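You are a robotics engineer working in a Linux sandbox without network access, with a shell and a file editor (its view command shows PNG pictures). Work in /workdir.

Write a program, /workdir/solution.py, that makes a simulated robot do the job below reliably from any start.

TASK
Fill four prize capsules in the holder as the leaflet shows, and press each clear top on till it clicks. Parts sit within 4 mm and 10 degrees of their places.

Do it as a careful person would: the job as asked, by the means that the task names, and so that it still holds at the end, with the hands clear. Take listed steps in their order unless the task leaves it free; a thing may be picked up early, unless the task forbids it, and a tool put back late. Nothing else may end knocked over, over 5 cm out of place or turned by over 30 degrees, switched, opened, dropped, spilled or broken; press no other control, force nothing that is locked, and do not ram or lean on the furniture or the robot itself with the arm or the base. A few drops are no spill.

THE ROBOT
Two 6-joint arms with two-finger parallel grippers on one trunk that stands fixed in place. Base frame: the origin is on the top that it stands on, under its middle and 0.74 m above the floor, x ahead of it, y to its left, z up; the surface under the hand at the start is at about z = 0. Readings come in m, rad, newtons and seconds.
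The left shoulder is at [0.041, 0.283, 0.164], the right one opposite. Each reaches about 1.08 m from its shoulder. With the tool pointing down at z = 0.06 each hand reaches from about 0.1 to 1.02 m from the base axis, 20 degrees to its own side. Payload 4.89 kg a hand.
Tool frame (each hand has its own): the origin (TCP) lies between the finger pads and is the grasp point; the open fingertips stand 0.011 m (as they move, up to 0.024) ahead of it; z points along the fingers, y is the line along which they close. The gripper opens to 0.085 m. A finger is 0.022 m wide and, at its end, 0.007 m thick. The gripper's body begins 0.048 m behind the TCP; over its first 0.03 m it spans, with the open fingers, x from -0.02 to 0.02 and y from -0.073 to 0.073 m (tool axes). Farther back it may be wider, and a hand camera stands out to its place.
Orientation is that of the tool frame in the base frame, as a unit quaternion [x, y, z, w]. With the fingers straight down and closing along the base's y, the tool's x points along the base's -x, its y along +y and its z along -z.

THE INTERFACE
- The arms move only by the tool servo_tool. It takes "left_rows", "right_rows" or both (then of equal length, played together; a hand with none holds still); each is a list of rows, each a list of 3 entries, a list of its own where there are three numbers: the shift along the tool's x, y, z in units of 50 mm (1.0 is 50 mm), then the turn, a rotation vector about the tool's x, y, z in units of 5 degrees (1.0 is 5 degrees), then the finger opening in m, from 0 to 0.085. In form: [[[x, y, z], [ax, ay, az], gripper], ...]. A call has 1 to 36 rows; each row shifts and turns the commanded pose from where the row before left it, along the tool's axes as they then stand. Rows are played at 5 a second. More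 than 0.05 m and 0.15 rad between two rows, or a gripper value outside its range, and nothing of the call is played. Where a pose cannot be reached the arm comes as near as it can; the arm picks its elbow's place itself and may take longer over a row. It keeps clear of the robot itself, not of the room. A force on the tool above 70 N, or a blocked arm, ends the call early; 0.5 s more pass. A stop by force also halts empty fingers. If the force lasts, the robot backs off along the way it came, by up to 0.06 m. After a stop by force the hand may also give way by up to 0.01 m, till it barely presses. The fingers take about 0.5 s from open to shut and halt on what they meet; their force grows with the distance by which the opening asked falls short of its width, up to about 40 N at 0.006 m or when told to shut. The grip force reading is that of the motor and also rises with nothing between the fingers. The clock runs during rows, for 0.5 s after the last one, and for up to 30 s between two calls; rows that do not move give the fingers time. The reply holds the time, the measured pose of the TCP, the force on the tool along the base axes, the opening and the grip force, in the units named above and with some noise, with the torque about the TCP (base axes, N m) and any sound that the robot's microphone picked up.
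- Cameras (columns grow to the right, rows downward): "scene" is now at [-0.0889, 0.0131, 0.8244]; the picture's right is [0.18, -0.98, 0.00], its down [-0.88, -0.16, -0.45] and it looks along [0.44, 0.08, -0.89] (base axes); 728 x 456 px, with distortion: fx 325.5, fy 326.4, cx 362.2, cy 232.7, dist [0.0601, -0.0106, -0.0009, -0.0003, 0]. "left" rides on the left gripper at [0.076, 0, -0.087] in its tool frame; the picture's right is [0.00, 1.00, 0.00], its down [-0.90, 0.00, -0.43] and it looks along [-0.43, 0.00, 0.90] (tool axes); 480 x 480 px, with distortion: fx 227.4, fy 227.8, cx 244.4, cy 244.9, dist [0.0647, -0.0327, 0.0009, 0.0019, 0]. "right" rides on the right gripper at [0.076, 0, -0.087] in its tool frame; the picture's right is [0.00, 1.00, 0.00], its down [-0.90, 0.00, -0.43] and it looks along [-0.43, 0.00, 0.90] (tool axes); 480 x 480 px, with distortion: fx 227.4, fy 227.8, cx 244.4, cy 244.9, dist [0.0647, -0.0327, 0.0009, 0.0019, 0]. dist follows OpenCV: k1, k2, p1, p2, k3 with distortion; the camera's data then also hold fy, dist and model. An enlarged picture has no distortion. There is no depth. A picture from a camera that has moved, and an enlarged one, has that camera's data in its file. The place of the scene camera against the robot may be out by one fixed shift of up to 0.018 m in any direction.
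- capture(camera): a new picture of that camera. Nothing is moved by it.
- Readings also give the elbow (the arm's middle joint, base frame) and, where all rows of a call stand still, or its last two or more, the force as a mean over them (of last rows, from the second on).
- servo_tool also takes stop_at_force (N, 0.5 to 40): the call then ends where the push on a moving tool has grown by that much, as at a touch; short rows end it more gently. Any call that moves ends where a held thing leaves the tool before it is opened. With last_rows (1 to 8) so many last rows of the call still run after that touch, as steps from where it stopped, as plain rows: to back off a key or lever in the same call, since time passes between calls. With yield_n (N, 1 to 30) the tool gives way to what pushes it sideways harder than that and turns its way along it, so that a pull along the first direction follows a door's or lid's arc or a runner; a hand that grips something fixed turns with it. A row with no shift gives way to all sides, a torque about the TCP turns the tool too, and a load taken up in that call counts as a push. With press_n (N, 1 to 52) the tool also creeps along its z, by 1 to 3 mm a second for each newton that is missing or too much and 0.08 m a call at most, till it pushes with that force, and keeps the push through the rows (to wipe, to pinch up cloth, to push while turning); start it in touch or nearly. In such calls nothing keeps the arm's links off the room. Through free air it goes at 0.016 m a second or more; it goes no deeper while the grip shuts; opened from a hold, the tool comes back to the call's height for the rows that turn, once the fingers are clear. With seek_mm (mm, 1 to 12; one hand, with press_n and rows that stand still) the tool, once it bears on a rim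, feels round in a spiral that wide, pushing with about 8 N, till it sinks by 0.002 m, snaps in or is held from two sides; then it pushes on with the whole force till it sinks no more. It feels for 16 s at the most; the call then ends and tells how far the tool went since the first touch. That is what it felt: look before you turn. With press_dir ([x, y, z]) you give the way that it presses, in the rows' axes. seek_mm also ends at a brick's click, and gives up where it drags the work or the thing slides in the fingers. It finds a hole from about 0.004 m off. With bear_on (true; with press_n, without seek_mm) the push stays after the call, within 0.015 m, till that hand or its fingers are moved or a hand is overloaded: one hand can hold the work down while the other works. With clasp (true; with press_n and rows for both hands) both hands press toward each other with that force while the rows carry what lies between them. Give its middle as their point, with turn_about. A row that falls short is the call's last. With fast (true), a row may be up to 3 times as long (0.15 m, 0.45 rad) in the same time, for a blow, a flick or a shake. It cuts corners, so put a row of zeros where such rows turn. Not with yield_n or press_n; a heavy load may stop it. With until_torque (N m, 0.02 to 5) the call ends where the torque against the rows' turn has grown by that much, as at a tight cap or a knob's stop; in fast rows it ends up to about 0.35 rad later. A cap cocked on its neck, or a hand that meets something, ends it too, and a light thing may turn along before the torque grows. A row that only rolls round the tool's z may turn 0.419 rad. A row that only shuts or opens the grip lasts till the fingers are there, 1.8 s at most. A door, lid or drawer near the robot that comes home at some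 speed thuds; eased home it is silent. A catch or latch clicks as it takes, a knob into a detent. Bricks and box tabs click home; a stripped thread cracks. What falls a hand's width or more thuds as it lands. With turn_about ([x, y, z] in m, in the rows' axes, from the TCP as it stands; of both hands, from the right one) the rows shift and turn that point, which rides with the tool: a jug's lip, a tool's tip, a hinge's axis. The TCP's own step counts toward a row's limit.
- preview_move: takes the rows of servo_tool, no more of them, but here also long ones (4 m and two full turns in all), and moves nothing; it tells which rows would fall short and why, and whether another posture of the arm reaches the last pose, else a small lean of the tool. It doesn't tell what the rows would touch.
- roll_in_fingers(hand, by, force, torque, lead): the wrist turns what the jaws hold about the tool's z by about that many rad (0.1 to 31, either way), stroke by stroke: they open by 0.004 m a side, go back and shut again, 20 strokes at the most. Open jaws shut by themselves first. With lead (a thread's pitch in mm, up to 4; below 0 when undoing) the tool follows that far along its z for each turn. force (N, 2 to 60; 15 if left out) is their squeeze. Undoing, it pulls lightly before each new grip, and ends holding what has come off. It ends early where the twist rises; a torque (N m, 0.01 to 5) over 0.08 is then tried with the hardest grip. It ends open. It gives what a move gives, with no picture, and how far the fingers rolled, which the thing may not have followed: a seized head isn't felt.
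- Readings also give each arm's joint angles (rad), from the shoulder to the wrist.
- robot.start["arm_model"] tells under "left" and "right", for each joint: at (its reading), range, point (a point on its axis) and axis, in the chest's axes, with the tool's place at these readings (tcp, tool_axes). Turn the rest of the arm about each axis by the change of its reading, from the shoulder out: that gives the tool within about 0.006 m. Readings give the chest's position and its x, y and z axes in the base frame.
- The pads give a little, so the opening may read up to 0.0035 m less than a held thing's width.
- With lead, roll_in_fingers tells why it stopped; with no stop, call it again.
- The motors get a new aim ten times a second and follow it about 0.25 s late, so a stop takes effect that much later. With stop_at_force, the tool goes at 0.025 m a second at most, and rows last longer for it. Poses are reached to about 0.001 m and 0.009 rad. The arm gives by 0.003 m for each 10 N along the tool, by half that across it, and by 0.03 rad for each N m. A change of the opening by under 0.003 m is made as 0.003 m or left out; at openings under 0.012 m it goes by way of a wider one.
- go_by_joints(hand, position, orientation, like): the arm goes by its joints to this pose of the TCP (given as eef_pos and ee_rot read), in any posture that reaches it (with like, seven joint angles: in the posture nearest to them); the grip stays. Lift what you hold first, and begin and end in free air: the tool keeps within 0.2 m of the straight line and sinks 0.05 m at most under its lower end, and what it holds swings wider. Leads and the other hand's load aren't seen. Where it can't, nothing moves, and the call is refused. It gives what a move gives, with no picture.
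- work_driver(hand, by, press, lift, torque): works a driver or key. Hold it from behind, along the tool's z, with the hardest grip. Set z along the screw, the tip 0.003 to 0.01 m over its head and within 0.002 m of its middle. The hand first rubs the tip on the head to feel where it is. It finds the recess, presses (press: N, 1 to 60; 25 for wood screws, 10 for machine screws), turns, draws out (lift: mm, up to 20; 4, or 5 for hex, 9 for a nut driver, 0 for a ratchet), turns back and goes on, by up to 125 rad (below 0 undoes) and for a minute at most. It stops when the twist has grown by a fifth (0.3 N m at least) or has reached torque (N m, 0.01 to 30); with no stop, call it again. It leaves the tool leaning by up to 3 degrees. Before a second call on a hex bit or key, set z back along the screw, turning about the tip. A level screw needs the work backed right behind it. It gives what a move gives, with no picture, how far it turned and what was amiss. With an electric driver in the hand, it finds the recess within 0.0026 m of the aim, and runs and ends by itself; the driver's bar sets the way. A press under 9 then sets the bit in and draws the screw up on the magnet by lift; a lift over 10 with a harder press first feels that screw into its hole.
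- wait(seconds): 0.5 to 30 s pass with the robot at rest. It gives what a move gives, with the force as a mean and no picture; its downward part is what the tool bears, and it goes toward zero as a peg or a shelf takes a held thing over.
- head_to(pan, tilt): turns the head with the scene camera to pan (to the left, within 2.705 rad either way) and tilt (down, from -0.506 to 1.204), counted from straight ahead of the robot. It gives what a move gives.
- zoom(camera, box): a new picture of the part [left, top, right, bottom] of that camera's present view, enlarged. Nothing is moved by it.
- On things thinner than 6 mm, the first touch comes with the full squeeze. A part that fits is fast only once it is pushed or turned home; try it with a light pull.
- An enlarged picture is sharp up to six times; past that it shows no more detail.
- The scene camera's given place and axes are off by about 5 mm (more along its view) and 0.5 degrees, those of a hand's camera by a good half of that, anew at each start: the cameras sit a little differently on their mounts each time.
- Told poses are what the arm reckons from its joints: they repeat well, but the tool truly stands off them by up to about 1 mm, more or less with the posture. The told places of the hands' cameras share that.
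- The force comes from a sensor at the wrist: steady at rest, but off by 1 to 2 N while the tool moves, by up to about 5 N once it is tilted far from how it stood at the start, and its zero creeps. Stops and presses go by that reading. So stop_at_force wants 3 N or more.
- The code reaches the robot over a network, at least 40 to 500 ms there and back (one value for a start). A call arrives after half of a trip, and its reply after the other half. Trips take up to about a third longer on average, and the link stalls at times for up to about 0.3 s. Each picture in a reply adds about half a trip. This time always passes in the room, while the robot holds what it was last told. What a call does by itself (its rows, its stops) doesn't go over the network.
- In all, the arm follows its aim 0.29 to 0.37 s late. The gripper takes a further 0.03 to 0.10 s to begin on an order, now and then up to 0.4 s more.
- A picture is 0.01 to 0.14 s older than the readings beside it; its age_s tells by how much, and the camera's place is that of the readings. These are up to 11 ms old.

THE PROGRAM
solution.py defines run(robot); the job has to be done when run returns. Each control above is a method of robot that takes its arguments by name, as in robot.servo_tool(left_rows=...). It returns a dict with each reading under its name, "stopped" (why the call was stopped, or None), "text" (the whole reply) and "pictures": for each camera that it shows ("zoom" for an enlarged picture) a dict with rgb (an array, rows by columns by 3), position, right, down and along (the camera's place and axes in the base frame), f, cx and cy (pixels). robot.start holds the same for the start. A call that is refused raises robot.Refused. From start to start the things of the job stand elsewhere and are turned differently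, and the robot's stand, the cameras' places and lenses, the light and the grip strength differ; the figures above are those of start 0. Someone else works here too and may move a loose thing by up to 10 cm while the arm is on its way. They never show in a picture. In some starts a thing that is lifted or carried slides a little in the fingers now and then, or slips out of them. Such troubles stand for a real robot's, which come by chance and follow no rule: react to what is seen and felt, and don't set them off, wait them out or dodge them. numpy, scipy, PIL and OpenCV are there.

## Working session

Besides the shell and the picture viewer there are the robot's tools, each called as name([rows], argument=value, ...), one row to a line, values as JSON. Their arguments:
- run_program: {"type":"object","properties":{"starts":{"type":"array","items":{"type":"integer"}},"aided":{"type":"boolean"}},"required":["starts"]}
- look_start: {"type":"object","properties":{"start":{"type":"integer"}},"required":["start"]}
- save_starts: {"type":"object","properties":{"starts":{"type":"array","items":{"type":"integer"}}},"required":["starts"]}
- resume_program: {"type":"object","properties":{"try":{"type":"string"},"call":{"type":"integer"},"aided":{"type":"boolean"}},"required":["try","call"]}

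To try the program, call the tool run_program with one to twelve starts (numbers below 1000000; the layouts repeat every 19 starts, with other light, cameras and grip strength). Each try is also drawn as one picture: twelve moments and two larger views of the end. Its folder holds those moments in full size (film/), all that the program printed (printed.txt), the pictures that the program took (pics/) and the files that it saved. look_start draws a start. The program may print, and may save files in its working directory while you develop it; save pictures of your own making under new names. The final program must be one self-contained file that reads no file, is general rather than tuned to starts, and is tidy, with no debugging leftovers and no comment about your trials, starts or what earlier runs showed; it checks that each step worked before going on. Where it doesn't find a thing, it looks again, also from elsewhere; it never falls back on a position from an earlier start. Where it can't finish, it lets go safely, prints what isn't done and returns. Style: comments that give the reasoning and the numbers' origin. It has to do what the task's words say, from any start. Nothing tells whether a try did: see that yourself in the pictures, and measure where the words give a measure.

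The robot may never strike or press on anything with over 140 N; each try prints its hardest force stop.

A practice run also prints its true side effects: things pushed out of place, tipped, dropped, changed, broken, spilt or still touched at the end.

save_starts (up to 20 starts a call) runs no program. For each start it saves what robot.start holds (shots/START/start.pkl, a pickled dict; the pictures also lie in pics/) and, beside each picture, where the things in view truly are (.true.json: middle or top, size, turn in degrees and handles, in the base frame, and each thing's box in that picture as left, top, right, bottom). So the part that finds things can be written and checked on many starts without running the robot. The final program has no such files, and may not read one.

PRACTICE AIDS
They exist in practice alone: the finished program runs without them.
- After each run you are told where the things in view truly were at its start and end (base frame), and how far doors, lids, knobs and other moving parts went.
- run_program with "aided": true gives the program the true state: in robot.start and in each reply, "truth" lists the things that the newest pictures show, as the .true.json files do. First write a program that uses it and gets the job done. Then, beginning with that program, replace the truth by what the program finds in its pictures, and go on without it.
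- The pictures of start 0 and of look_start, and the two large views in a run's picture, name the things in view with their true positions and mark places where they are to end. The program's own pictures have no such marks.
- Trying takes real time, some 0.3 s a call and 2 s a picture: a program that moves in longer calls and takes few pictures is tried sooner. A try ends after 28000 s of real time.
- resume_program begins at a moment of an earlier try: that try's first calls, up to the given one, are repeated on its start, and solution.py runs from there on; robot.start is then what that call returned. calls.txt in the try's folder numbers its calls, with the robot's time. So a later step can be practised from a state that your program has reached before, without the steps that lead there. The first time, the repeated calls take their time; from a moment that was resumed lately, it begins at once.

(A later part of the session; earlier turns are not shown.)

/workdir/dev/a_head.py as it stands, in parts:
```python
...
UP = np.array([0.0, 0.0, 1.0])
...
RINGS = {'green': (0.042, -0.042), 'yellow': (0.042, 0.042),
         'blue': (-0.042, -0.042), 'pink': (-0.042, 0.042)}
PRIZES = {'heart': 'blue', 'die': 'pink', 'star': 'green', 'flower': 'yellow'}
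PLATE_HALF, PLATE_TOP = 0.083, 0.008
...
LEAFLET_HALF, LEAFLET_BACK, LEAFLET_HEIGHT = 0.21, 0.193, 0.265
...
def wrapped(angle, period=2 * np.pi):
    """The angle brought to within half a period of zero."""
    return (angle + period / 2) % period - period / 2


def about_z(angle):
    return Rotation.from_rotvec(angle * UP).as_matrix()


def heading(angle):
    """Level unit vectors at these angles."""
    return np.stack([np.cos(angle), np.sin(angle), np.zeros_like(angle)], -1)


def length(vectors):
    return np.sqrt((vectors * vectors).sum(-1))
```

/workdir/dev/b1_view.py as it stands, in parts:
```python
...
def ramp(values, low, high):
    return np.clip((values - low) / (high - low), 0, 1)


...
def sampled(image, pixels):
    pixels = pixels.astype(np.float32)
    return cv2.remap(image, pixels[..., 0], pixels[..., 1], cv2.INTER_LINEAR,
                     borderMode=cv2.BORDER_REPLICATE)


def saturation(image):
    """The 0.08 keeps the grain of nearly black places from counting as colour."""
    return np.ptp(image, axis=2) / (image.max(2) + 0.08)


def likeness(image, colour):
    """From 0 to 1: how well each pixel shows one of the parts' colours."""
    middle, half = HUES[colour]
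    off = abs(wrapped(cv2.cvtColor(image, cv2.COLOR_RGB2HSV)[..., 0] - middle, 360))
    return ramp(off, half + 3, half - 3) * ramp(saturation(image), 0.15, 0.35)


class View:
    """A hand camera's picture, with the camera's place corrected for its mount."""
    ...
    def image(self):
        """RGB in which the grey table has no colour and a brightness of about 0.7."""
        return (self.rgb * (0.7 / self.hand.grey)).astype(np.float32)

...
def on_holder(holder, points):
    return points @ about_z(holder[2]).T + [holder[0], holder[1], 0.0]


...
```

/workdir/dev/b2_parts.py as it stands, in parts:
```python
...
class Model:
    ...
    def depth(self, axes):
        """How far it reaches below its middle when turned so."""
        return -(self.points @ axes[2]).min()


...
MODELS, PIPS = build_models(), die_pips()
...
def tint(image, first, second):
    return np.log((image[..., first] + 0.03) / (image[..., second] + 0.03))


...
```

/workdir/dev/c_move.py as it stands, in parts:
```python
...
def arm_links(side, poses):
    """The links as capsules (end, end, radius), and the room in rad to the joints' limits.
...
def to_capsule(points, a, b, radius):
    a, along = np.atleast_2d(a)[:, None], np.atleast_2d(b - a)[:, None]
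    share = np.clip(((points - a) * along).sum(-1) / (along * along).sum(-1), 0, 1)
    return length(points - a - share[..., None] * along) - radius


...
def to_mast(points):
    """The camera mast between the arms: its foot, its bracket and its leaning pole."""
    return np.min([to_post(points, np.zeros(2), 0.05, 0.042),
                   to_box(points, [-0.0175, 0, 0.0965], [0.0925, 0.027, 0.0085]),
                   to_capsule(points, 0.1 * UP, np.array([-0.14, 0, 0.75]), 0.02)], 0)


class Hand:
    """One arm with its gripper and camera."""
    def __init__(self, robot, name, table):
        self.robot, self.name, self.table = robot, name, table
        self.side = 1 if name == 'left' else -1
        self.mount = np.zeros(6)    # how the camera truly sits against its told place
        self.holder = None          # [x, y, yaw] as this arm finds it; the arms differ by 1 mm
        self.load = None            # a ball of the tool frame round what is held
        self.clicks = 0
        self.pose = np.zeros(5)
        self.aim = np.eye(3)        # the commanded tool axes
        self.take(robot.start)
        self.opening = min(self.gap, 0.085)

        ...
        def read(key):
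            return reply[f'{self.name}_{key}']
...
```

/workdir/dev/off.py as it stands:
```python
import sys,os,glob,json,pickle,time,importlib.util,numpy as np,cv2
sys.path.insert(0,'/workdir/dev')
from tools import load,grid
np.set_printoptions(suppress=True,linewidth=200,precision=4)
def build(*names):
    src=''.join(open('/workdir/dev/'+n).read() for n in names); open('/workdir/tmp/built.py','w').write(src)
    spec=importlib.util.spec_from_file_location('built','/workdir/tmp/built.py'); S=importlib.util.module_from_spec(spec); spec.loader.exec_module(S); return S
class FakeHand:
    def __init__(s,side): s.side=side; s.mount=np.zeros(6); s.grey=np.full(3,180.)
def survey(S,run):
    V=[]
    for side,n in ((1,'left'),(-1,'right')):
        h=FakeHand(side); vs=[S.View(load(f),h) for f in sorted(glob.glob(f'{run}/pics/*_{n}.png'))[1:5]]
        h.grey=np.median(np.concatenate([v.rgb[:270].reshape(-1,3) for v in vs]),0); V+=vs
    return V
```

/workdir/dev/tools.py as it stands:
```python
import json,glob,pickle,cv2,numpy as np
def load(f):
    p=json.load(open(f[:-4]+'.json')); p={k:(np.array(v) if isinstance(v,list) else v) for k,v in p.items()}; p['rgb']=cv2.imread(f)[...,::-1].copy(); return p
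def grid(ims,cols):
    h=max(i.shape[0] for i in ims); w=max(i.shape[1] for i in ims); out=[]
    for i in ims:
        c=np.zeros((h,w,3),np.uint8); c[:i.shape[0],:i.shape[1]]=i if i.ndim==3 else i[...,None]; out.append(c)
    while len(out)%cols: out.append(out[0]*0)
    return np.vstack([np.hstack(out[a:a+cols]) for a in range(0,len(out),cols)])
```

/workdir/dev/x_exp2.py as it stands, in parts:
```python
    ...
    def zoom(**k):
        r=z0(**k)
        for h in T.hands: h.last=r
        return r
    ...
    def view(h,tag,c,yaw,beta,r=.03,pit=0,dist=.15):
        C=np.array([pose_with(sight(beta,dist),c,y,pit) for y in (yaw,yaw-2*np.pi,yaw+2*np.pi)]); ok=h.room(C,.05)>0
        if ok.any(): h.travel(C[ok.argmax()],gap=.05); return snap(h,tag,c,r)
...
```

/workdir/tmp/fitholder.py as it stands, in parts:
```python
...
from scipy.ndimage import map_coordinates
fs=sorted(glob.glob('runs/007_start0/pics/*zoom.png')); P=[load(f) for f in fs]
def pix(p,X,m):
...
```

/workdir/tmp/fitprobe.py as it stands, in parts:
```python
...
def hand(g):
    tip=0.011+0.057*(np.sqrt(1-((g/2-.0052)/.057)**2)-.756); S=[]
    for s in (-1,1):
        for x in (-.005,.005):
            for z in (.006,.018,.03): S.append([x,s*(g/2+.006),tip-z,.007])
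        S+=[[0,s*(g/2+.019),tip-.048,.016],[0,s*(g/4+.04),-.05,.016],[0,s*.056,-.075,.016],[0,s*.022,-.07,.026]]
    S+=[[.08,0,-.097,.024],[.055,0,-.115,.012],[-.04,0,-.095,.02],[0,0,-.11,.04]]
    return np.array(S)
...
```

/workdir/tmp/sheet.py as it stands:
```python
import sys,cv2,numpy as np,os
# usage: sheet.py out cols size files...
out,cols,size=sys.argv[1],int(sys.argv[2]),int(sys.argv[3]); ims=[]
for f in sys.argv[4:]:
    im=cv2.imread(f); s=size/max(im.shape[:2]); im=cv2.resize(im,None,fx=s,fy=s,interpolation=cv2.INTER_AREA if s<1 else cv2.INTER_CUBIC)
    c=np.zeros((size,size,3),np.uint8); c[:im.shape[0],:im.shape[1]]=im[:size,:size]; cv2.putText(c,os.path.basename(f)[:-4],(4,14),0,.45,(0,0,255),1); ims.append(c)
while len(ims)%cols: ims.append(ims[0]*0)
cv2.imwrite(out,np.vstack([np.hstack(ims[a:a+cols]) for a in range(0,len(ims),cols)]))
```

View /workdir/tmp/a.png

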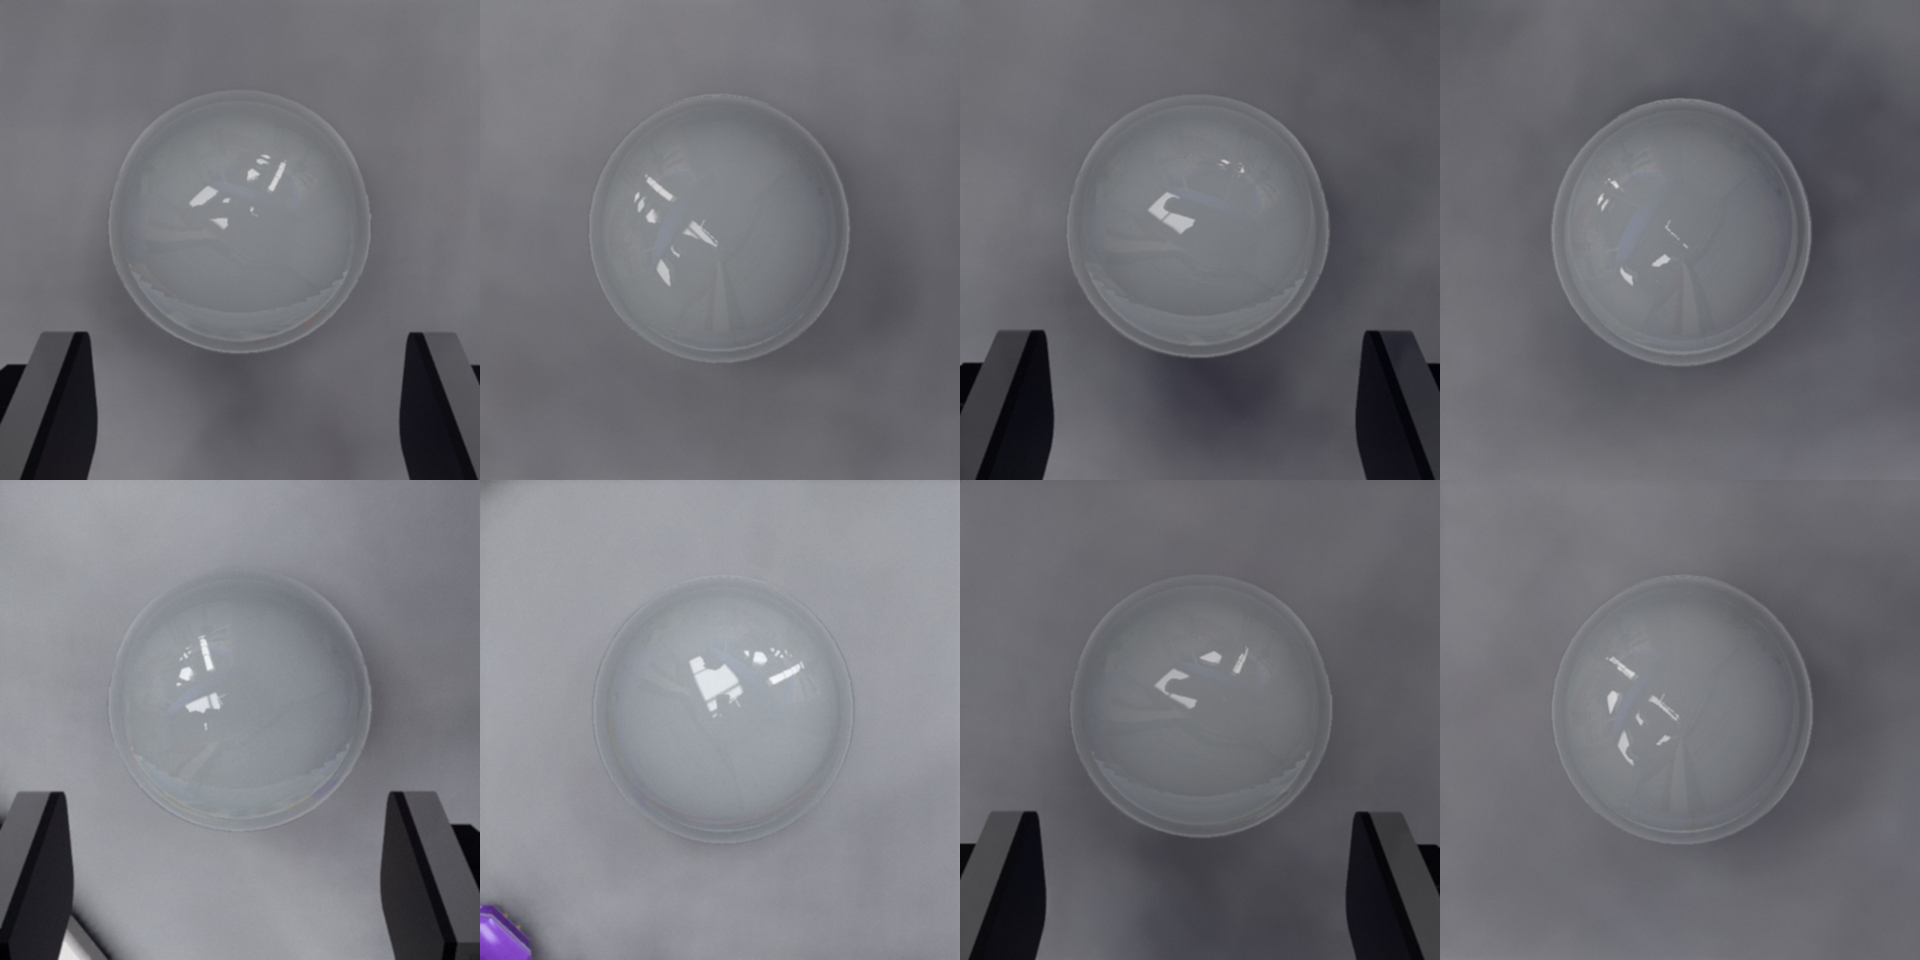

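```bash
cd /workdir; python3 - <<'E'
import pickle,numpy as np
for s in (0,3,7,12,18):
    st=pickle.load(open(f'shots/{s}/start.pkl','rb')); m=st['arm_model']
    print(s,st['left_eef_pos'],st['right_eef_pos'],st['chest position'],[j['point'] for j in m['left']['joints'][:2]] if 'joints' in m['left'] else m['left'])
L=pickle.load(open('tmp/layouts.pkl','rb'))
for k in L: print(k,len([a for a in L[k] if 'prize' in a['name'] or 'capsule' in a['name']]),[(a['centre'][:2],a['yaw']) for a in L[k] if a['name']=='leaflet'],sorted(set(a['name'] for a in L[k] if not('prize' in a['name'] or 'capsule' in a['name'] or a['name']=='leaflet'))))
E
python3 tmp/sheet.py tmp/a.png 4 400 $(ls runs/015_start30/pics/*_left.png | sed -n 2,5p) $(ls runs/015_start30/pics/*_right.png | sed -n 2,5p); cat runs/015_start30/printed.txt | head -3
```

```text
0 [0.5157, 0.2208, 0.3233] [0.5128, -0.2272, 0.2907] [0.0002, 0.0001, 0.1641] {'at': [0.13875, -0.02932, 0.0, 1.66016, 1.63101, 1.57097, 0.1384], 'range': [[-2.96706, 2.96706], [-1.65806, 1.95477], [0.0, 0.0], [0.03491, 2.86234], [-1.15192, 4.76475], [-2.96706, 2.96706], [-3.05433, 3.05433]], 'point': [[0.06, 0.42, 0.0], [0.0409, 0.2833, 0.0], [0.0409, 0.2833, 0.0], [0.0467, 0.4148, 0.4249], [0.4342, 0.3607, 0.4013], [0.4166, 0.2349, 0.4013], [0.5157, 0.2211, 0.3014]], 'axis': [[0.0, 0.0, -1.0], [0.1383, 0.9904, 0.0], [0.0, 0.0, 0.0], [0.1383, 0.9904, 0.0], [-0.1383, -0.9904, 0.0], [0.9904, -0.1383, 0.0003], [-0.0003, -0.0002, 1.0]], 'slides': [False, False, False, False, False, False, False], 'tcp': [0.5157, 0.2211, 0.1593], 'tool_axes': [[-1.0, 0.0004, -0.0003], [0.0004, 1.0, 0.0002], [0.0003, 0.0002, -1.0]]}
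3 [0.5139, 0.2251, 0.2678] [0.6002, -0.2623, 0.3313] [0.0001, -0.0001, 0.164] {'at': [0.12968, -0.02129, 0.0, 1.79594, 1.77605, 1.56957, 0.1302], 'range': [[-2.96706, 2.96706], [-1.65806, 1.95477], [0.0, 0.0], [0.03491, 2.86234], [-1.15192, 4.76475], [-2.96706, 2.96706], [-3.05433, 3.05433]], 'point': [[0.06, 0.42, 0.0], [0.0422, 0.2832, 0.0], [0.0422, 0.2832, 0.0], [0.0501, 0.4142, 0.4249], [0.4308, 0.3646, 0.3456], [0.4143, 0.2387, 0.3456], [0.5136, 0.2256, 0.2457]], 'axis': [[0.0, 0.0, -1.0], [0.1293, 0.9916, 0.0], [0.0, 0.0, 0.0], [0.1293, 0.9916, 0.0], [-0.1293, -0.9916, 0.0], [0.9916, -0.1293, 0.0014], [-0.0012, 0.0015, 1.0]], 'slides': [False, False, False, False, False, False, False], 'tcp': [0.5138, 0.2254, 0.1037], 'tool_axes': [[-1.0, -0.0006, -0.0012], [-0.0006, 1.0, -0.0015], [0.0012, -0.0015, -1.0]]}
7 [0.5527, 0.0974, 0.2574] [0.549, -0.4135, 0.3081] [0.0, -0.0001, 0.164] {'at': [0.35011, 0.21241, 0.0, 1.56399, 1.77709, 1.57062, 0.34941], 'range': [[-2.96706, 2.96706], [-1.65806, 1.95477], [0.0, 0.0], [0.03491, 2.86234], [-1.15192, 4.76475], [-2.96706, 2.96706], [-3.05433, 3.05433]], 'point': [[0.06, 0.42, 0.0], [0.0127, 0.2904, 0.0], [0.0127, 0.2904, 0.0], [0.1417, 0.3827, 0.4155], [0.5022, 0.2511, 0.3355], [0.4586, 0.1318, 0.3355], [0.5526, 0.0974, 0.2355]], 'axis': [[0.0, 0.0, -1.0], [0.343, 0.9393, 0.0], [0.0, 0.0, 0.0], [0.343, 0.9393, 0.0], [-0.343, -0.9393, 0.0], [0.9393, -0.343, 0.0007], [-0.0006, 0.0003, 1.0]], 'slides': [False, False, False, False, False, False, False], 'tcp': [0.5527, 0.0974, 0.0935], 'tool_axes': [[-1.0, 0.0007, -0.0006], [0.0007, 1.0, -0.0003], [0.0006, -0.0003, -1.0]]}
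12 [0.5582, 0.051, 0.3111] [0.5514, -0.4345, 0.2578] [-0.0001, 0.0001, 0.1641] {'at': [0.41923, 0.27175, 0.0, 1.35071, 1.62211, 1.57062, 0.41888], 'range': [[-2.96706, 2.96706], [-1.65806, 1.95477], [0.0, 0.0], [0.03491, 2.86234], [-1.15192, 4.76475], [-2.96706, 2.96706], [-3.05433, 3.05433]], 'point': [[0.06, 0.42, 0.0], [0.0038, 0.294, 0.0], [0.0038, 0.294, 0.0], [0.1614, 0.3672, 0.4094], [0.5189, 0.2078, 0.3892], [0.4672, 0.0918, 0.3892], [0.5585, 0.0511, 0.2892]], 'axis': [[0.0, 0.0, -1.0], [0.4071, 0.9134, 0.0], [0.0, 0.0, 0.0], [0.4071, 0.9134, 0.0], [-0.4071, -0.9134, 0.0], [0.9134, -0.4071, -0.0003], [0.0004, 0.0001, 1.0]], 'slides': [False, False, False, False, False, False, False], 'tcp': [0.5585, 0.0511, 0.1471], 'tool_axes': [[-1.0, 0.0004, 0.0004], [0.0004, 1.0, -0.0001], [-0.0004, -0.0001, -1.0]]}
18 [0.5509, 0.3177, 0.3408] [0.5644, -0.1882, 0.3246] [-0.0001, -0.0, 0.164] {'at': [-0.06562, -0.02147, 0.0, 1.60815, 1.58773, 1.57045, -0.06545], 'range': [[-2.96706, 2.96706], [-1.65806, 1.95477], [0.0, 0.0], [0.03491, 2.86234], [-1.15192, 4.76475], [-2.96706, 2.96706], [-3.05433, 3.05433]], 'point': [[0.06, 0.42, 0.0], [0.069, 0.2823, 0.0], [0.069, 0.2823, 0.0], [0.0513, 0.4124, 0.4249], [0.4424, 0.4381, 0.4187], [0.4508, 0.3114, 0.4187], [0.5507, 0.3179, 0.3188]], 'axis': [[0.0, 0.0, -1.0], [-0.0656, 0.9978, 0.0], [0.0, 0.0, 0.0], [-0.0656, 0.9978, 0.0], [0.0656, -0.9978, 0.0], [0.9978, 0.0656, 0.001], [-0.001, 0.0003, 1.0]], 'slides': [False, False, False, False, False, False, False], 'tcp': [0.5508, 0.3179, 0.1768], 'tool_axes': [[-1.0, -0.0002, -0.001], [-0.0002, 1.0, -0.0003], [0.001, -0.0003, -1.0]]}
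0 12 [([0.525, 0.01], -91.0)] ['twine reel']
1 12 [([0.584, -0.083], -92.0)] ['twine reel']
2 12 [([0.485, 0.017], -88.0)] ['twine reel']
3 12 [([0.585, 0.082], -89.0)] ['twine reel']
4 12 [([0.57, 0.105], -86.0)] ['twine reel']
5 12 [([0.584, 0.05], -90.0)] ['twine reel']
6 10 [([0.586, -0.018], -91.0)] ['twine reel']
7 11 [([0.586, -0.156], -91.0)] ['twine reel']
8 12 [([0.512, -0.094], -90.0)] ['twine reel']
9 12 [([0.534, -0.021], -90.0)] ['twine reel']
10 12 [([0.584, -0.074], -88.0)] ['twine reel']
11 11 [([0.577, 0.189], -92.0)] ['twine reel']
12 12 [([0.586, -0.012], -89.0)] ['twine reel']
13 12 [([0.583, 0.094], -90.0)] ['twine reel']
14 11 [([0.591, -0.002], -90.0)] ['twine reel']
15 12 [([0.534, -0.05], -90.0)] ['twine reel']
16 11 [([0.585, -0.116], -89.0)] ['twine reel']
17 11 [([0.582, 0.084], -90.0)] ['case cover', 'twine reel']
18 11 [([0.581, 0.053], -91.0)] ['twine reel']
holder (np.float64(0.0007500000000014925), array([0.287  , 0.10075, 0.     ]))
left cal 4 [0.2894 0.0988 0.0047] [-1.6  1.7 -2.2 -4.2 -1.7 -3.5] 0.92
pink [0.307 0.253 0.029 1.92  0.   ] True
```

View /workdir/tmp/a.png

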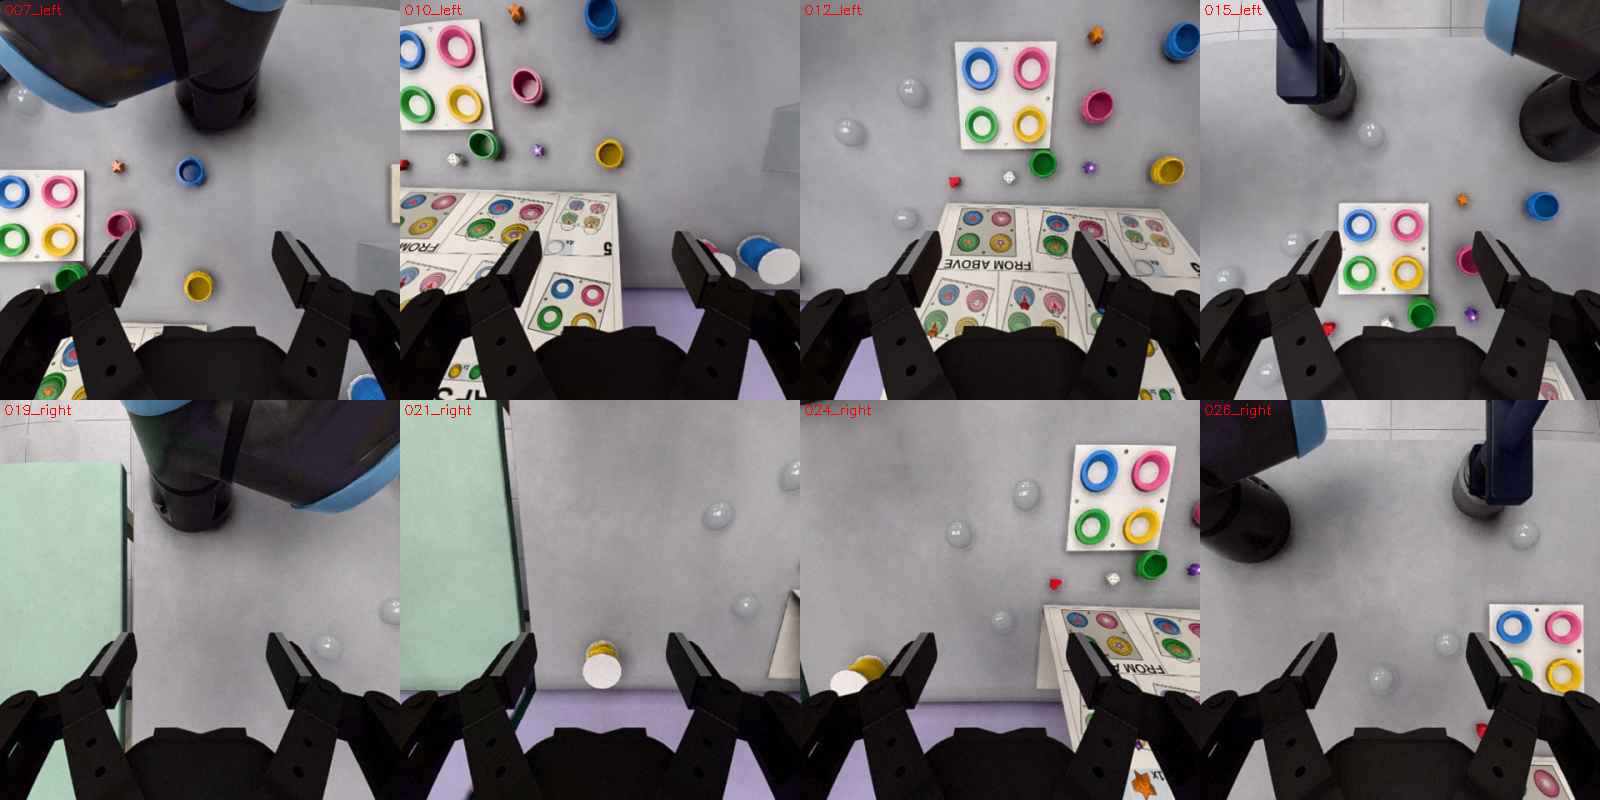

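```bash
cd /workdir; cat > dev/d_survey.py <<'E'

# ------------------------------------------------------------------ the survey

CELL = 0.0015
GRID = np.stack(np.meshgrid(np.arange(-0.12, 0.62, CELL), np.arange(-0.62, 0.62, CELL), 0.0,
                            indexing='ij'), -1)[:, :, 0]
FINGER_ROW = 275        # the open fingers fill a hand camera's picture below this row


class Overview:
    """A whole picture laid flat on the table, at half the height of the parts."""

    def __init__(self, view):
        self.view = view
        pixels = view.pixels(GRID + 0.011 * UP)
        self.image = sampled(view.image(), pixels)
        self.seen = view.inside(pixels) & (pixels[..., 1] < FINGER_ROW)
        # Steep views count most, since they smear a part's height least over the table.
        self.trust = ((view.place[2] / length(GRID - view.place)) ** 4).astype(np.float32)
        self.hide(view.hand.table.to_robot(view.hand))

    def hide(self, distance_to):
        """Strikes out what lies behind an obstacle, following every fourth ray."""
        rays = np.linspace(GRID[::4, ::4] + 0.011 * UP, self.view.place, 16)[:-2]
        free = distance_to(rays.reshape(1, -1, 3)).reshape(rays.shape[:-1]).min(0) > 0.005
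        self.seen &= cv2.resize(free.astype(np.uint8), self.seen.shape[::-1]) > 0

    def mean(self, values, inner, outer):
        """The mean of what is seen in a ring round each cell, and the share of it that is seen."""
        reach = int(outer / CELL) + 1
        radius = CELL * np.hypot(*np.mgrid[-reach:reach + 1, -reach:reach + 1])
        ring = ((radius >= inner) & (radius < outer)).astype(np.float32)
        total, share = (cv2.filter2D((layer * self.seen).astype(np.float32), -1, ring / ring.sum())
                        for layer in (values, 1.0))
        return total / np.maximum(share, 0.05), share

    def spots(self, kind):
        """How much each cell looks like the middle of such a part, and the weight of that."""
        if kind == 'top':
            values = (tint(self.image, 1, 0).clip(-0.02, 0.04) / 0.022) * (saturation(self.image) < 0.15)
            sizes = 0.02, 0.03, 0.038
        elif kind == 'die':
            values, sizes = whiteness(self.image), (0.008, 0.016, 0.022)
        else:
            values = likeness(self.image, kind)
            sizes = (0.008, 0.016, 0.022) if kind in PRIZES else (0.014, 0.036, 0.042)
        (inside, share), (outside, _) = self.mean(values, 0, sizes[0]), self.mean(values, *sizes[1:])
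        return inside - outside, self.trust * ramp(share, 0.6, 1.0)

    def rings(self, colour):
        values = likeness(self.image, colour)
        (band, share), (hole, _), (outside, _) = (
            self.mean(values, *ring) for ring in ((0.018, 0.027), (0, 0.012), (0.033, 0.037)))
        return band - 0.6 * (hole + outside), self.trust * ramp(share, 0.6, 1.0)


def whiteness(image):
    """Paper, plate and die are warmer in colour than the grey table, though not always brighter."""
    return ramp(tint(image, 0, 2), 0.01, 0.06) * ramp(saturation(image), 0.3, 0.2)


def peaks(maps, least):
    """The best places, as (score, point), of the weighted mean of several (score, weight) maps."""
    score = sum(score * weight for score, weight in maps) / (sum(weight for _, weight in maps) + 0.02)
    cells = np.argwhere((score > least) & (score == cv2.dilate(score, np.ones((25, 25)))))
    return sorted(((score[i, j], GRID[i, j]) for i, j in cells), key=lambda peak: -peak[0])[:8]


def find_holder(overviews):
    """The four rings that best keep the holder's pattern, as [x, y, yaw], or None."""
    pattern = np.array([complex(*place) for place in RINGS.values()])
    found = [[complex(*point[:2]) for _, point in peaks([each.rings(colour) for each in overviews], 0.35)]
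             for colour in RINGS]
    best, least = None, 0.008
    for rings in map(np.array, itertools.product(*found)):
        middle = rings.mean()
        yaw = np.angle(((rings - middle) * pattern.conj()).sum())
        miss = abs(rings - middle - pattern * np.exp(1j * yaw)).max()
        if miss < least:
            best, least = np.array([middle.real, middle.imag, yaw]), miss
    return best


def find_leaflet(overviews, holder):
    """The middle of the leaflet's foot behind the holder, as [x, y, yaw]: paper beyond, table before."""
    total = sum(whiteness(each.image) * each.seen * each.trust for each in overviews)
    weight = sum(each.seen * each.trust for each in overviews)
    paper = ((2 * total - weight) / (weight + 0.02)).astype(np.float32)
    plate = (abs((GRID - on_holder(holder, np.zeros(3))) @ about_z(holder[2])) < PLATE_HALF + 0.008).all(-1)
    paper[plate] = 0.0
    steps = CELL * np.stack(np.mgrid[-40:41, -165:166, 0:1], -1)[:, :, 0]
    best = []
    for yaw in np.arange(-0.2, 0.2, 0.01):
        beyond, aside, _ = np.moveaxis(steps @ about_z(yaw), -1, 0)
        beside = abs(aside) - LEAFLET_HALF
        inside = (beyond > 0) & (beyond < 0.015) & (beside < 0)
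        pattern = 2.0 * inside - ((abs(beyond) < 0.015) & (beside < 0.025))
        score = cv2.filter2D(paper, -1, (pattern / abs(pattern).sum()).astype(np.float32))
        score[GRID[..., 0] < holder[0]] = 0.0
        best.append((score.max(), *GRID[np.unravel_index(score.argmax(), score.shape)][:2], yaw))
    score, *leaflet = max(best)
    return np.array(leaflet) if score > 0.25 else None, score


class Thing:
    """A part as last seen.  Its axes are only known once it has been measured from close by."""

    def __init__(self, kind, place, score):
        self.kind, self.place, self.score = kind, place, score
        self.axes = None

    def post(self):
        """The upright cylinder that it takes up, as (place, radius, top)."""
        model = MODELS[self.kind]
        return self.place, model.radius + 0.001, self.place[2] + model.depth(np.eye(3))


class Table:
    """What is known of the table and of what stands on it."""

    def __init__(self, robot):
        self.holder = self.leaflet = None
        self.loose, self.built = [], {}
        self.hands = [Hand(robot, name, self) for name in ('left', 'right')]

    def to_leaflet(self, points):
        """The leaflet leans back from its foot, and a prop fills the room behind it."""
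        if self.leaflet is None:
            return np.ones(points.shape[:-1])
        local = (points - [*self.leaflet[:2], 0.0]) @ about_z(self.leaflet[2])
        face = np.array([-LEAFLET_HEIGHT, 0.0, LEAFLET_BACK]) / np.hypot(LEAFLET_HEIGHT, LEAFLET_BACK)
        return np.max([local @ face, abs(local[..., 1]) - LEAFLET_HALF, local[..., 2] - LEAFLET_HEIGHT], 0)

    def to_robot(self, hand):
        """A measure of the distance to the mast and the arms' inner links, while that hand is out."""
        links = [arm_links(each.side, (each.pose if each is hand else each.parking)[None])[0][name]
                 for each in self.hands for name in ('base', 'shoulder', 'upper arm')]
        return lambda points: np.min([to_mast(points)] + [to_capsule(points, *link) for link in links], 0)

    def note(self, overviews):
        """Replaces the loose things in the area that these pictures show well by those seen now."""
        for each in overviews:
            each.hide(self.to_leaflet)
        found = []
        for kind, model in MODELS.items():
            found += [Thing(kind, point + model.depth(np.eye(3)) * UP, score)
                      for score, point in peaks([each.spots(kind) for each in overviews], 0.25)]
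        self.loose = found
E
python3 - <<'E'
s=open('/workdir/dev/c_move.py').read()
s=s.replace("""        self.mount = np.zeros(6)    # how""","""        self.parking = np.array([0.3, self.side * 0.6, 0.33, 0.0, 0.0])
        self.mount = np.zeros(6)    # how""")
open('/workdir/dev/c_move.py','w').write(s)
E
cat > tmp/t4.py <<'E'
import sys; sys.path.insert(0,'dev')
from off import *
S=build('a_head.py','b1_view.py','b2_parts.py','c_move.py','d_survey.py')
L=pickle.load(open('tmp/layouts.pkl','rb'))
class R: start=pickle.load(open('shots/0/start.pkl','rb'))
POSES=([.3,.4,.24,0,.45],[.47,.38,.27,0,.2],[.44,.1,.27,0,.2],[.24,.14,.24,0,.45])
for run in sys.argv[1:]:
    st=int(run.split('start')[1]); T=S.Table(R); O=[]; t0=time.time()
    for h in T.hands:
        ps=[load(f) for f in sorted(glob.glob(f'{run}/pics/*_{h.name}.png'))[1:5]]
        h.grey=np.median(np.concatenate([p['rgb'][:270].reshape(-1,3) for p in ps]),0)
        for p,q in zip(ps,POSES): h.pose=np.array(q)*[1,h.side,1,1,1]; O.append(S.Overview(S.View(p,h)))
    t1=time.time(); T.holder=S.find_holder(O); t2=time.time(); T.leaflet,sc=S.find_leaflet(O,T.holder); t3=time.time(); T.note(O)
    a=[a for a in L[st%19] if a['name']=='leaflet'][0]; y=np.radians(a['yaw']+90)
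    print(run,T.holder,'leaf',T.leaflet,sc,np.r_[np.array(a['centre'][:2])-.0965*S.heading(y)[:2],y],np.diff([t0,t1,t2,t3,time.time()]))
    for k in S.MODELS:
        out=[]
        for t in T.loose:
            if t.kind!=k: continue
            nm='cup' if k in S.RINGS else k[:3] if k!='die' else 'dice'
            d=min([np.hypot(*(t.place[:2]-a['centre'][:2])) for a in L[st%19] if nm in a['name']]+[1])
            out.append(f'{t.score:.2f}:{d*1e3:.0f}' if d<.015 else f'{t.score:.2f}@({t.place[0]:.2f},{t.place[1]:.2f})')
        print('   ',k,out)
    W=sum(o.seen*o.trust for o in O)+1e-3
    im=sum(o.image*(o.seen*o.trust)[...,None] for o in O)/W[...,None]
    w=sum(S.whiteness(o.image)*o.seen*o.trust for o in O)/W; tp=sum(S.tint(o.image,1,0).clip(-.02,.04)*o.seen*o.trust for o in O)/W
    cv2.imwrite(f'tmp/ov{st}.png',np.hstack([(im[...,::-1]*255).clip(0,255),np.dstack([w*255]*3),np.dstack([((tp+.02)/.06*255)]*3)]).astype(np.uint8))
E
python3 tmp/t4.py runs/015_start{19,23,30,36} runs/016_start{24,26}; python3 -c "
import cv2,numpy as np
im=np.vstack([cv2.imread(f'/workdir/tmp/ov{s}.png') for s in (19,23,36,26)]); cv2.imwrite('/workdir/tmp/a.png',cv2.resize(im,None,fx=.7,fy=.7,interpolation=cv2.INTER_AREA))"
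```

```text
runs/015_start19 [ 0.2389 -0.0035  0.0044] leaf [ 0.4245  0.0115 -0.03  ] 0.85753286 [ 0.4285  0.0117 -0.0175] [2.1458 4.2948 0.9513 7.5301]
    green ['0.86:11', '0.41@(0.26,-0.05)']
    yellow ['0.91@(0.55,-0.48)', '0.89:11', '0.47@(0.28,0.06)']
    blue ['0.99:9', '0.96@(0.54,0.58)', '0.38@(0.20,-0.07)', '0.35@(0.20,-0.02)']
    pink ['0.98:5', '0.87@(0.55,0.47)', '0.39@(0.20,0.06)']
    top ['1.17:4', '1.09:5', '1.03:5', '1.02:6', '0.81@(0.38,0.58)', '0.72@(0.30,0.59)', '0.52@(0.55,0.47)', '0.42@(0.33,0.58)']
    die ['0.94@(0.28,0.04)', '0.88@(0.20,0.04)', '0.77:3', '0.72@(0.28,-0.05)', '0.65@(0.17,0.07)', '0.63@(0.07,-0.35)', '0.61@(0.04,0.35)', '0.57@(0.43,0.21)']
    heart ['0.98:5', '0.52@(0.21,0.02)', '0.50@(0.21,0.05)', '0.45@(0.55,0.48)', '0.29@(-0.01,0.15)']
    star ['0.98:3']
    flower ['0.77:3']
runs/015_start23 [0.2895 0.0985 0.    ] leaf [0.4695 0.097  0.06  ] 0.89154404 [0.4737 0.0983 0.0698] [1.9705 4.379  0.9877 7.6667]
    green ['0.82:13', '0.36@(0.32,0.07)']
    yellow ['0.99:8', '0.43@(0.32,0.16)']
    blue ['0.99:10', '0.49@(0.23,0.05)']
    pink ['0.81:10', '0.39@(0.24,0.12)', '0.35@(0.25,0.16)']
    top ['1.10:1', '1.09:1', '1.08@(0.03,-0.56)', '1.06:2', '1.04:1', '0.61@(0.13,-0.56)', '0.59@(0.02,0.37)', '0.56@(0.53,-0.57)']
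    die ['0.96@(0.33,0.14)', '0.96:1', '0.89@(0.25,0.14)', '0.84@(0.33,0.05)', '0.75@(0.22,0.17)', '0.75@(0.36,0.17)', '0.73@(0.55,-0.53)', '0.69@(0.36,0.03)']
    heart ['0.98:1', '0.58@(0.27,0.13)', '0.50@(0.24,0.16)', '0.45@(0.20,0.16)', '0.26@(0.16,0.15)']
    star ['0.98:4']
    flower ['0.80:3']
runs/015_start30 [0.2884 0.0992 0.0044] leaf [ 0.4725  0.1945 -0.03  ] 0.7819856 [ 0.4806  0.1924 -0.0349] [2.0277 4.3299 0.9618 7.6766]
    green ['0.97:8', '0.37@(0.31,0.05)']
    yellow ['0.99:6', '0.44@(0.31,0.14)', '0.43@(0.34,0.16)']
    blue ['0.98@(0.21,0.38)', '0.50@(0.23,0.05)']
    pink ['0.93:15', '0.50@(0.23,0.14)']
    top ['1.06:3', '1.04:2', '0.99:2', '0.98:5', '0.86@(0.03,-0.57)', '0.58@(0.30,0.25)', '0.56@(0.03,-0.61)', '0.56@(0.52,-0.56)']
    die ['0.84@(0.33,0.14)', '0.80@(0.24,0.14)', '0.80@(0.54,-0.53)', '0.76@(0.33,0.06)', '0.73@(0.11,-0.53)', '0.73:3', '0.62@(0.22,0.17)', '0.62@(0.36,0.17)']
    heart ['0.95:1', '0.52@(0.27,0.15)', '0.41@(0.24,0.12)', '0.39@(0.29,0.26)', '0.38@(0.31,0.24)', '0.33@(0.31,0.27)']
    star ['0.96:3']
    flower ['0.69:4']
runs/015_start36 [0.2891 0.097  0.0045] leaf [0.48   0.0805 0.    ] 0.88052356 [0.4855 0.084  0.    ] [2.0025 4.4005 0.998  7.5149]
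    green ['0.98@(0.18,0.33)', '0.36@(0.33,0.07)']
    yellow ['0.96:11', '0.42@(0.32,0.16)']
    blue ['0.98:12', '0.49@(0.23,0.05)']
    pink ['0.98:13', '0.48@(0.23,0.14)']
    top ['1.22@(0.03,-0.56)', '1.13:2', '1.13:2', '1.12:0', '0.98:6', '0.79@(0.03,-0.35)', '0.78@(0.12,-0.45)', '0.61@(0.11,-0.56)']
    die ['0.96@(0.33,0.14)', '0.89@(0.25,0.14)', '0.87@(0.33,0.05)', '0.87:7', '0.76@(0.22,0.17)', '0.72@(0.55,-0.53)', '0.69@(0.36,0.02)', '0.66@(0.11,-0.53)']
    heart ['0.99:2', '0.57@(0.27,0.14)', '0.49@(0.16,0.21)', '0.49@(0.24,0.16)', '0.43@(0.24,0.12)']
    star ['0.98:1']
    flower ['0.83:6']
runs/016_start24 [0.2899 0.0497 0.0044] leaf [0.4815 0.049  0.    ] 0.82814044 [0.4875 0.05   0.    ] [2.1645 4.3784 0.9419 7.4606]
    green ['0.98:9', '0.35@(0.32,0.00)']
    yellow ['0.99:5', '0.42@(0.31,0.09)']
    blue ['0.86:13', '0.49@(0.23,0.01)']
    pink ['0.81:12', '0.47@(0.23,0.09)']
    top ['1.09@(0.03,-0.62)', '1.07:2', '1.04:0', '1.03:3', '1.01:2', '0.97@(0.53,-0.62)', '0.81@(0.29,-0.62)', '0.76@(0.20,-0.62)']
    die ['0.94@(0.33,0.09)', '0.86@(0.33,0.01)', '0.83@(0.24,0.09)', '0.82:3', '0.71@(0.22,0.12)', '0.63@(0.36,0.12)', '0.61@(0.36,-0.02)', '0.58@(0.36,0.07)']
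    heart ['0.97:5', '0.55@(0.26,0.08)', '0.53@(0.24,0.07)', '0.52@(0.24,0.11)', '0.36@(0.22,0.30)']
    star ['0.93:2']
    flower ['0.59:6']
runs/016_start26 [ 0.2899 -0.098  -0.0045] leaf [ 0.486 -0.152 -0.02 ] 0.8765507 [ 0.4895 -0.1543 -0.0175] [1.8508 4.3747 1.0326 7.8182]
    green ['0.74:9', '0.60@(0.22,0.56)', '0.39@(0.32,-0.16)']
    yellow ['0.77@(0.28,0.56)', '0.75:8', '0.46@(0.33,-0.08)']
    blue ['0.77:12', '0.60@(0.05,-0.35)', '0.55@(0.11,-0.37)', '0.50@(0.23,-0.14)', '0.38@(0.12,0.40)', '0.36@(0.11,0.47)', '0.25@(-0.07,-0.01)']
    pink ['0.98:4', '0.52@(0.23,-0.06)', '0.41@(0.42,-0.24)']
    top ['1.13:3', '1.13:2', '1.12:5', '1.09:1', '0.92@(0.34,0.51)', '0.82@(0.44,0.50)', '0.73@(0.34,0.61)', '0.57@(0.44,0.57)']
    die ['0.94@(0.33,-0.06)', '0.91@(0.33,-0.14)', '0.89:3', '0.89@(0.25,-0.06)', '0.79@(0.22,-0.03)', '0.77@(0.36,-0.03)', '0.75@(0.36,-0.17)', '0.75@(0.25,-0.14)']
    heart ['0.97:2', '0.49@(0.27,-0.06)', '0.37@(0.24,-0.04)', '0.30@(0.36,0.13)']
    star ['0.97@(0.19,-0.41)', '0.56@(0.28,0.56)', '0.41@(0.14,-0.21)']
    flower ['0.78@(0.28,0.62)', '0.69:1']
```

View /workdir/tmp/a.png

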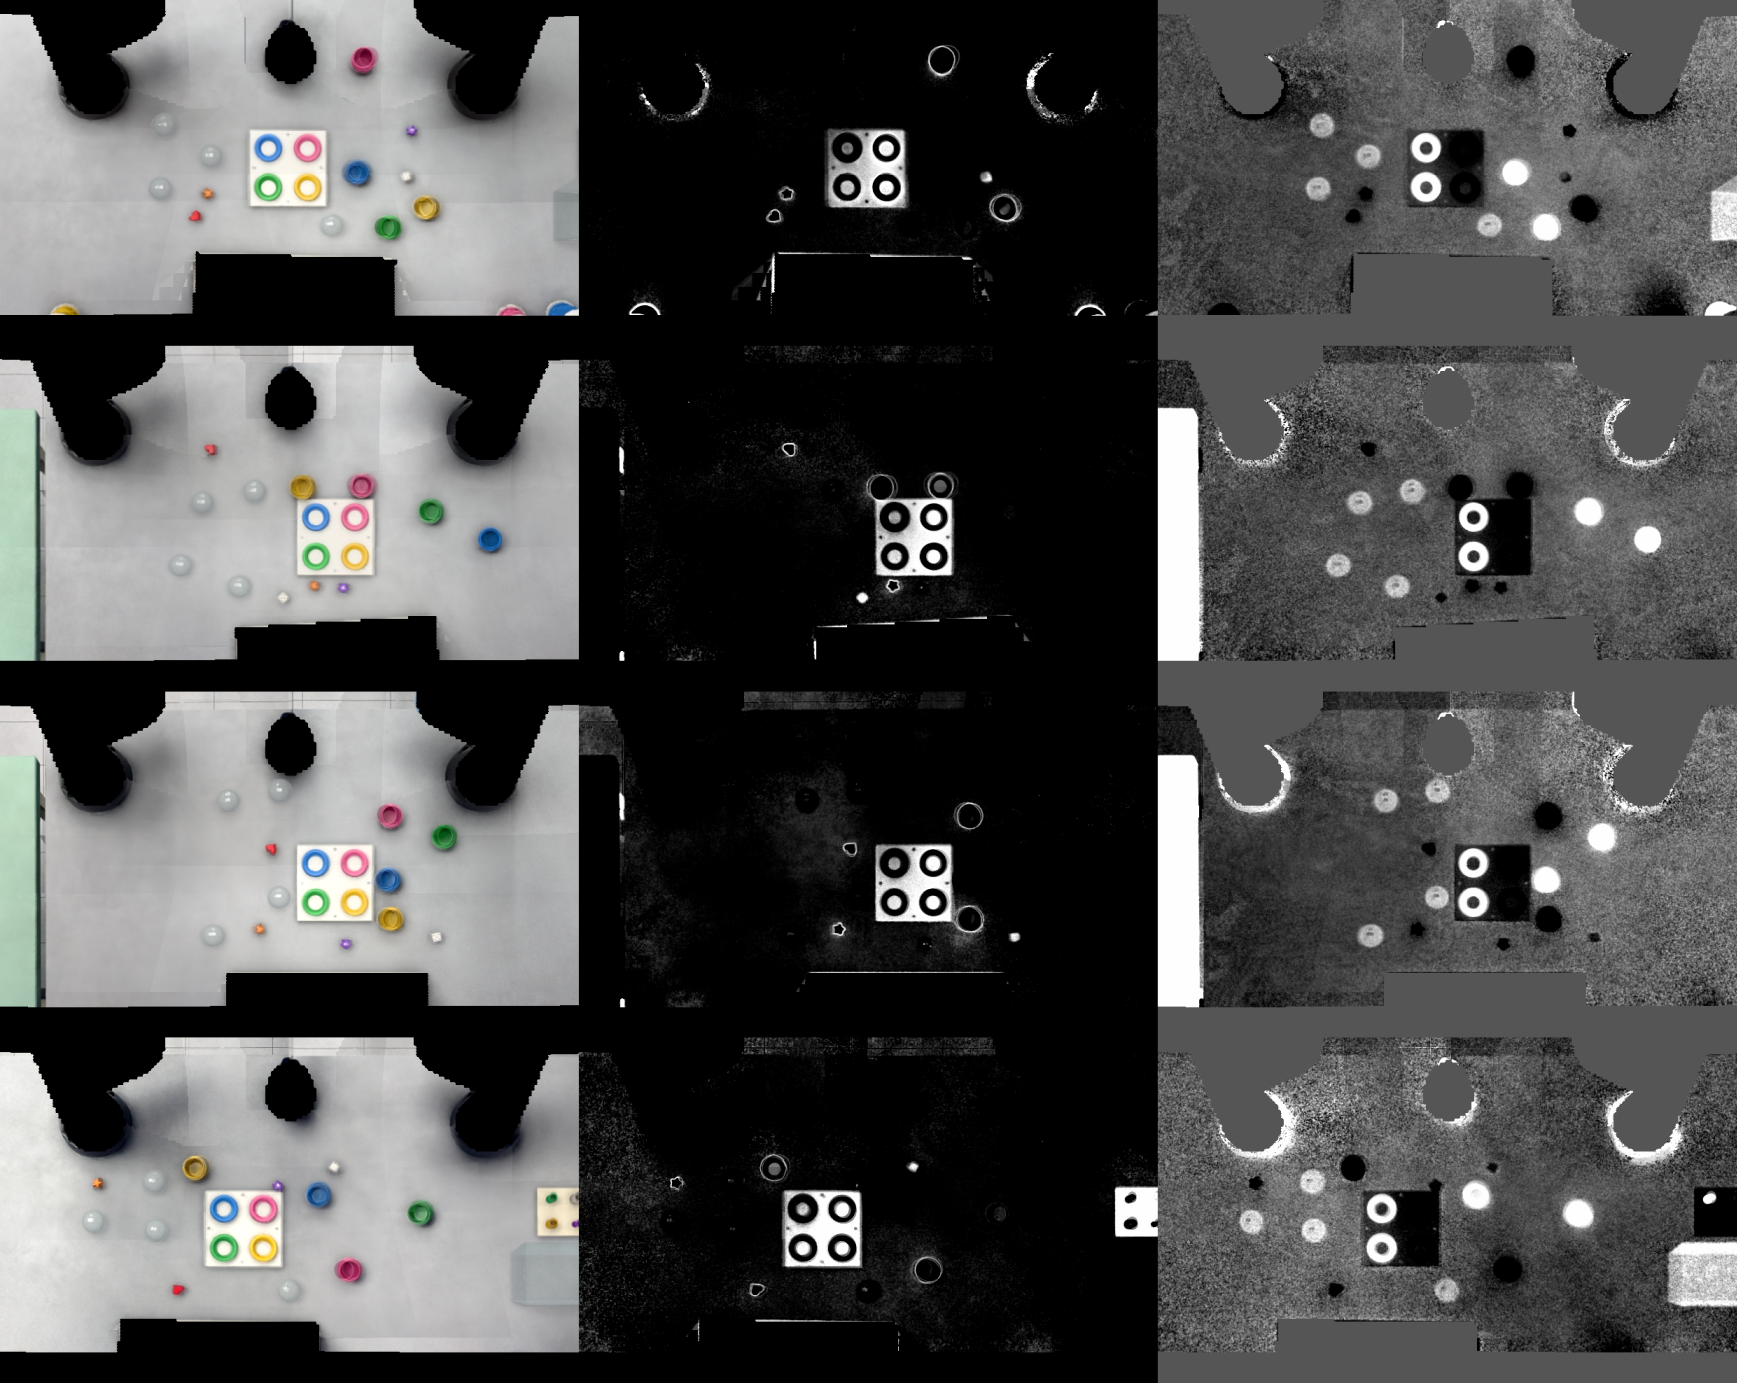

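```bash
cd /workdir; cat > tmp/t5.py <<'E'
import sys; sys.path.insert(0,'dev')
from off import *
S=build('a_head.py','b1_view.py','b2_parts.py')
L=pickle.load(open('tmp/layouts.pkl','rb'))
import matplotlib; matplotlib.use('Agg'); import matplotlib.pyplot as plt
fig,ax=plt.subplots(2,3,figsize=(18,10))
for a,run in zip(ax.ravel(),sorted(glob.glob('runs/01[35]_start*'))):
    V=survey(S,run); 
    for f in sorted(glob.glob(run+'/pics/*zoom.png'))[4:]:
        v=S.View(load(f),V[0].hand); im=cv2.resize(v.image(),(60,60),interpolation=cv2.INTER_AREA); hsv=cv2.cvtColor(im,cv2.COLOR_RGB2HSV).reshape(-1,3); s=S.saturation(im).ravel(); k=s>.2
        a.scatter(S.wrapped(hsv[k,0],360),s[k],s=1,c=im.reshape(-1,3)[k].clip(0,1))
    a.set_xlim(-100,70); a.set_title(run); a.grid()
plt.tight_layout(); plt.savefig('tmp/a.png')
E
python3 tmp/t5.py
```

```text
Traceback (most recent call last):
  File "/workdir/tmp/t5.py", line 5, in <module>
    import matplotlib; matplotlib.use('Agg'); import matplotlib.pyplot as plt
    ^^^^^^^^^^^^^^^^^
ModuleNotFoundError: No module named 'matplotlib'
```

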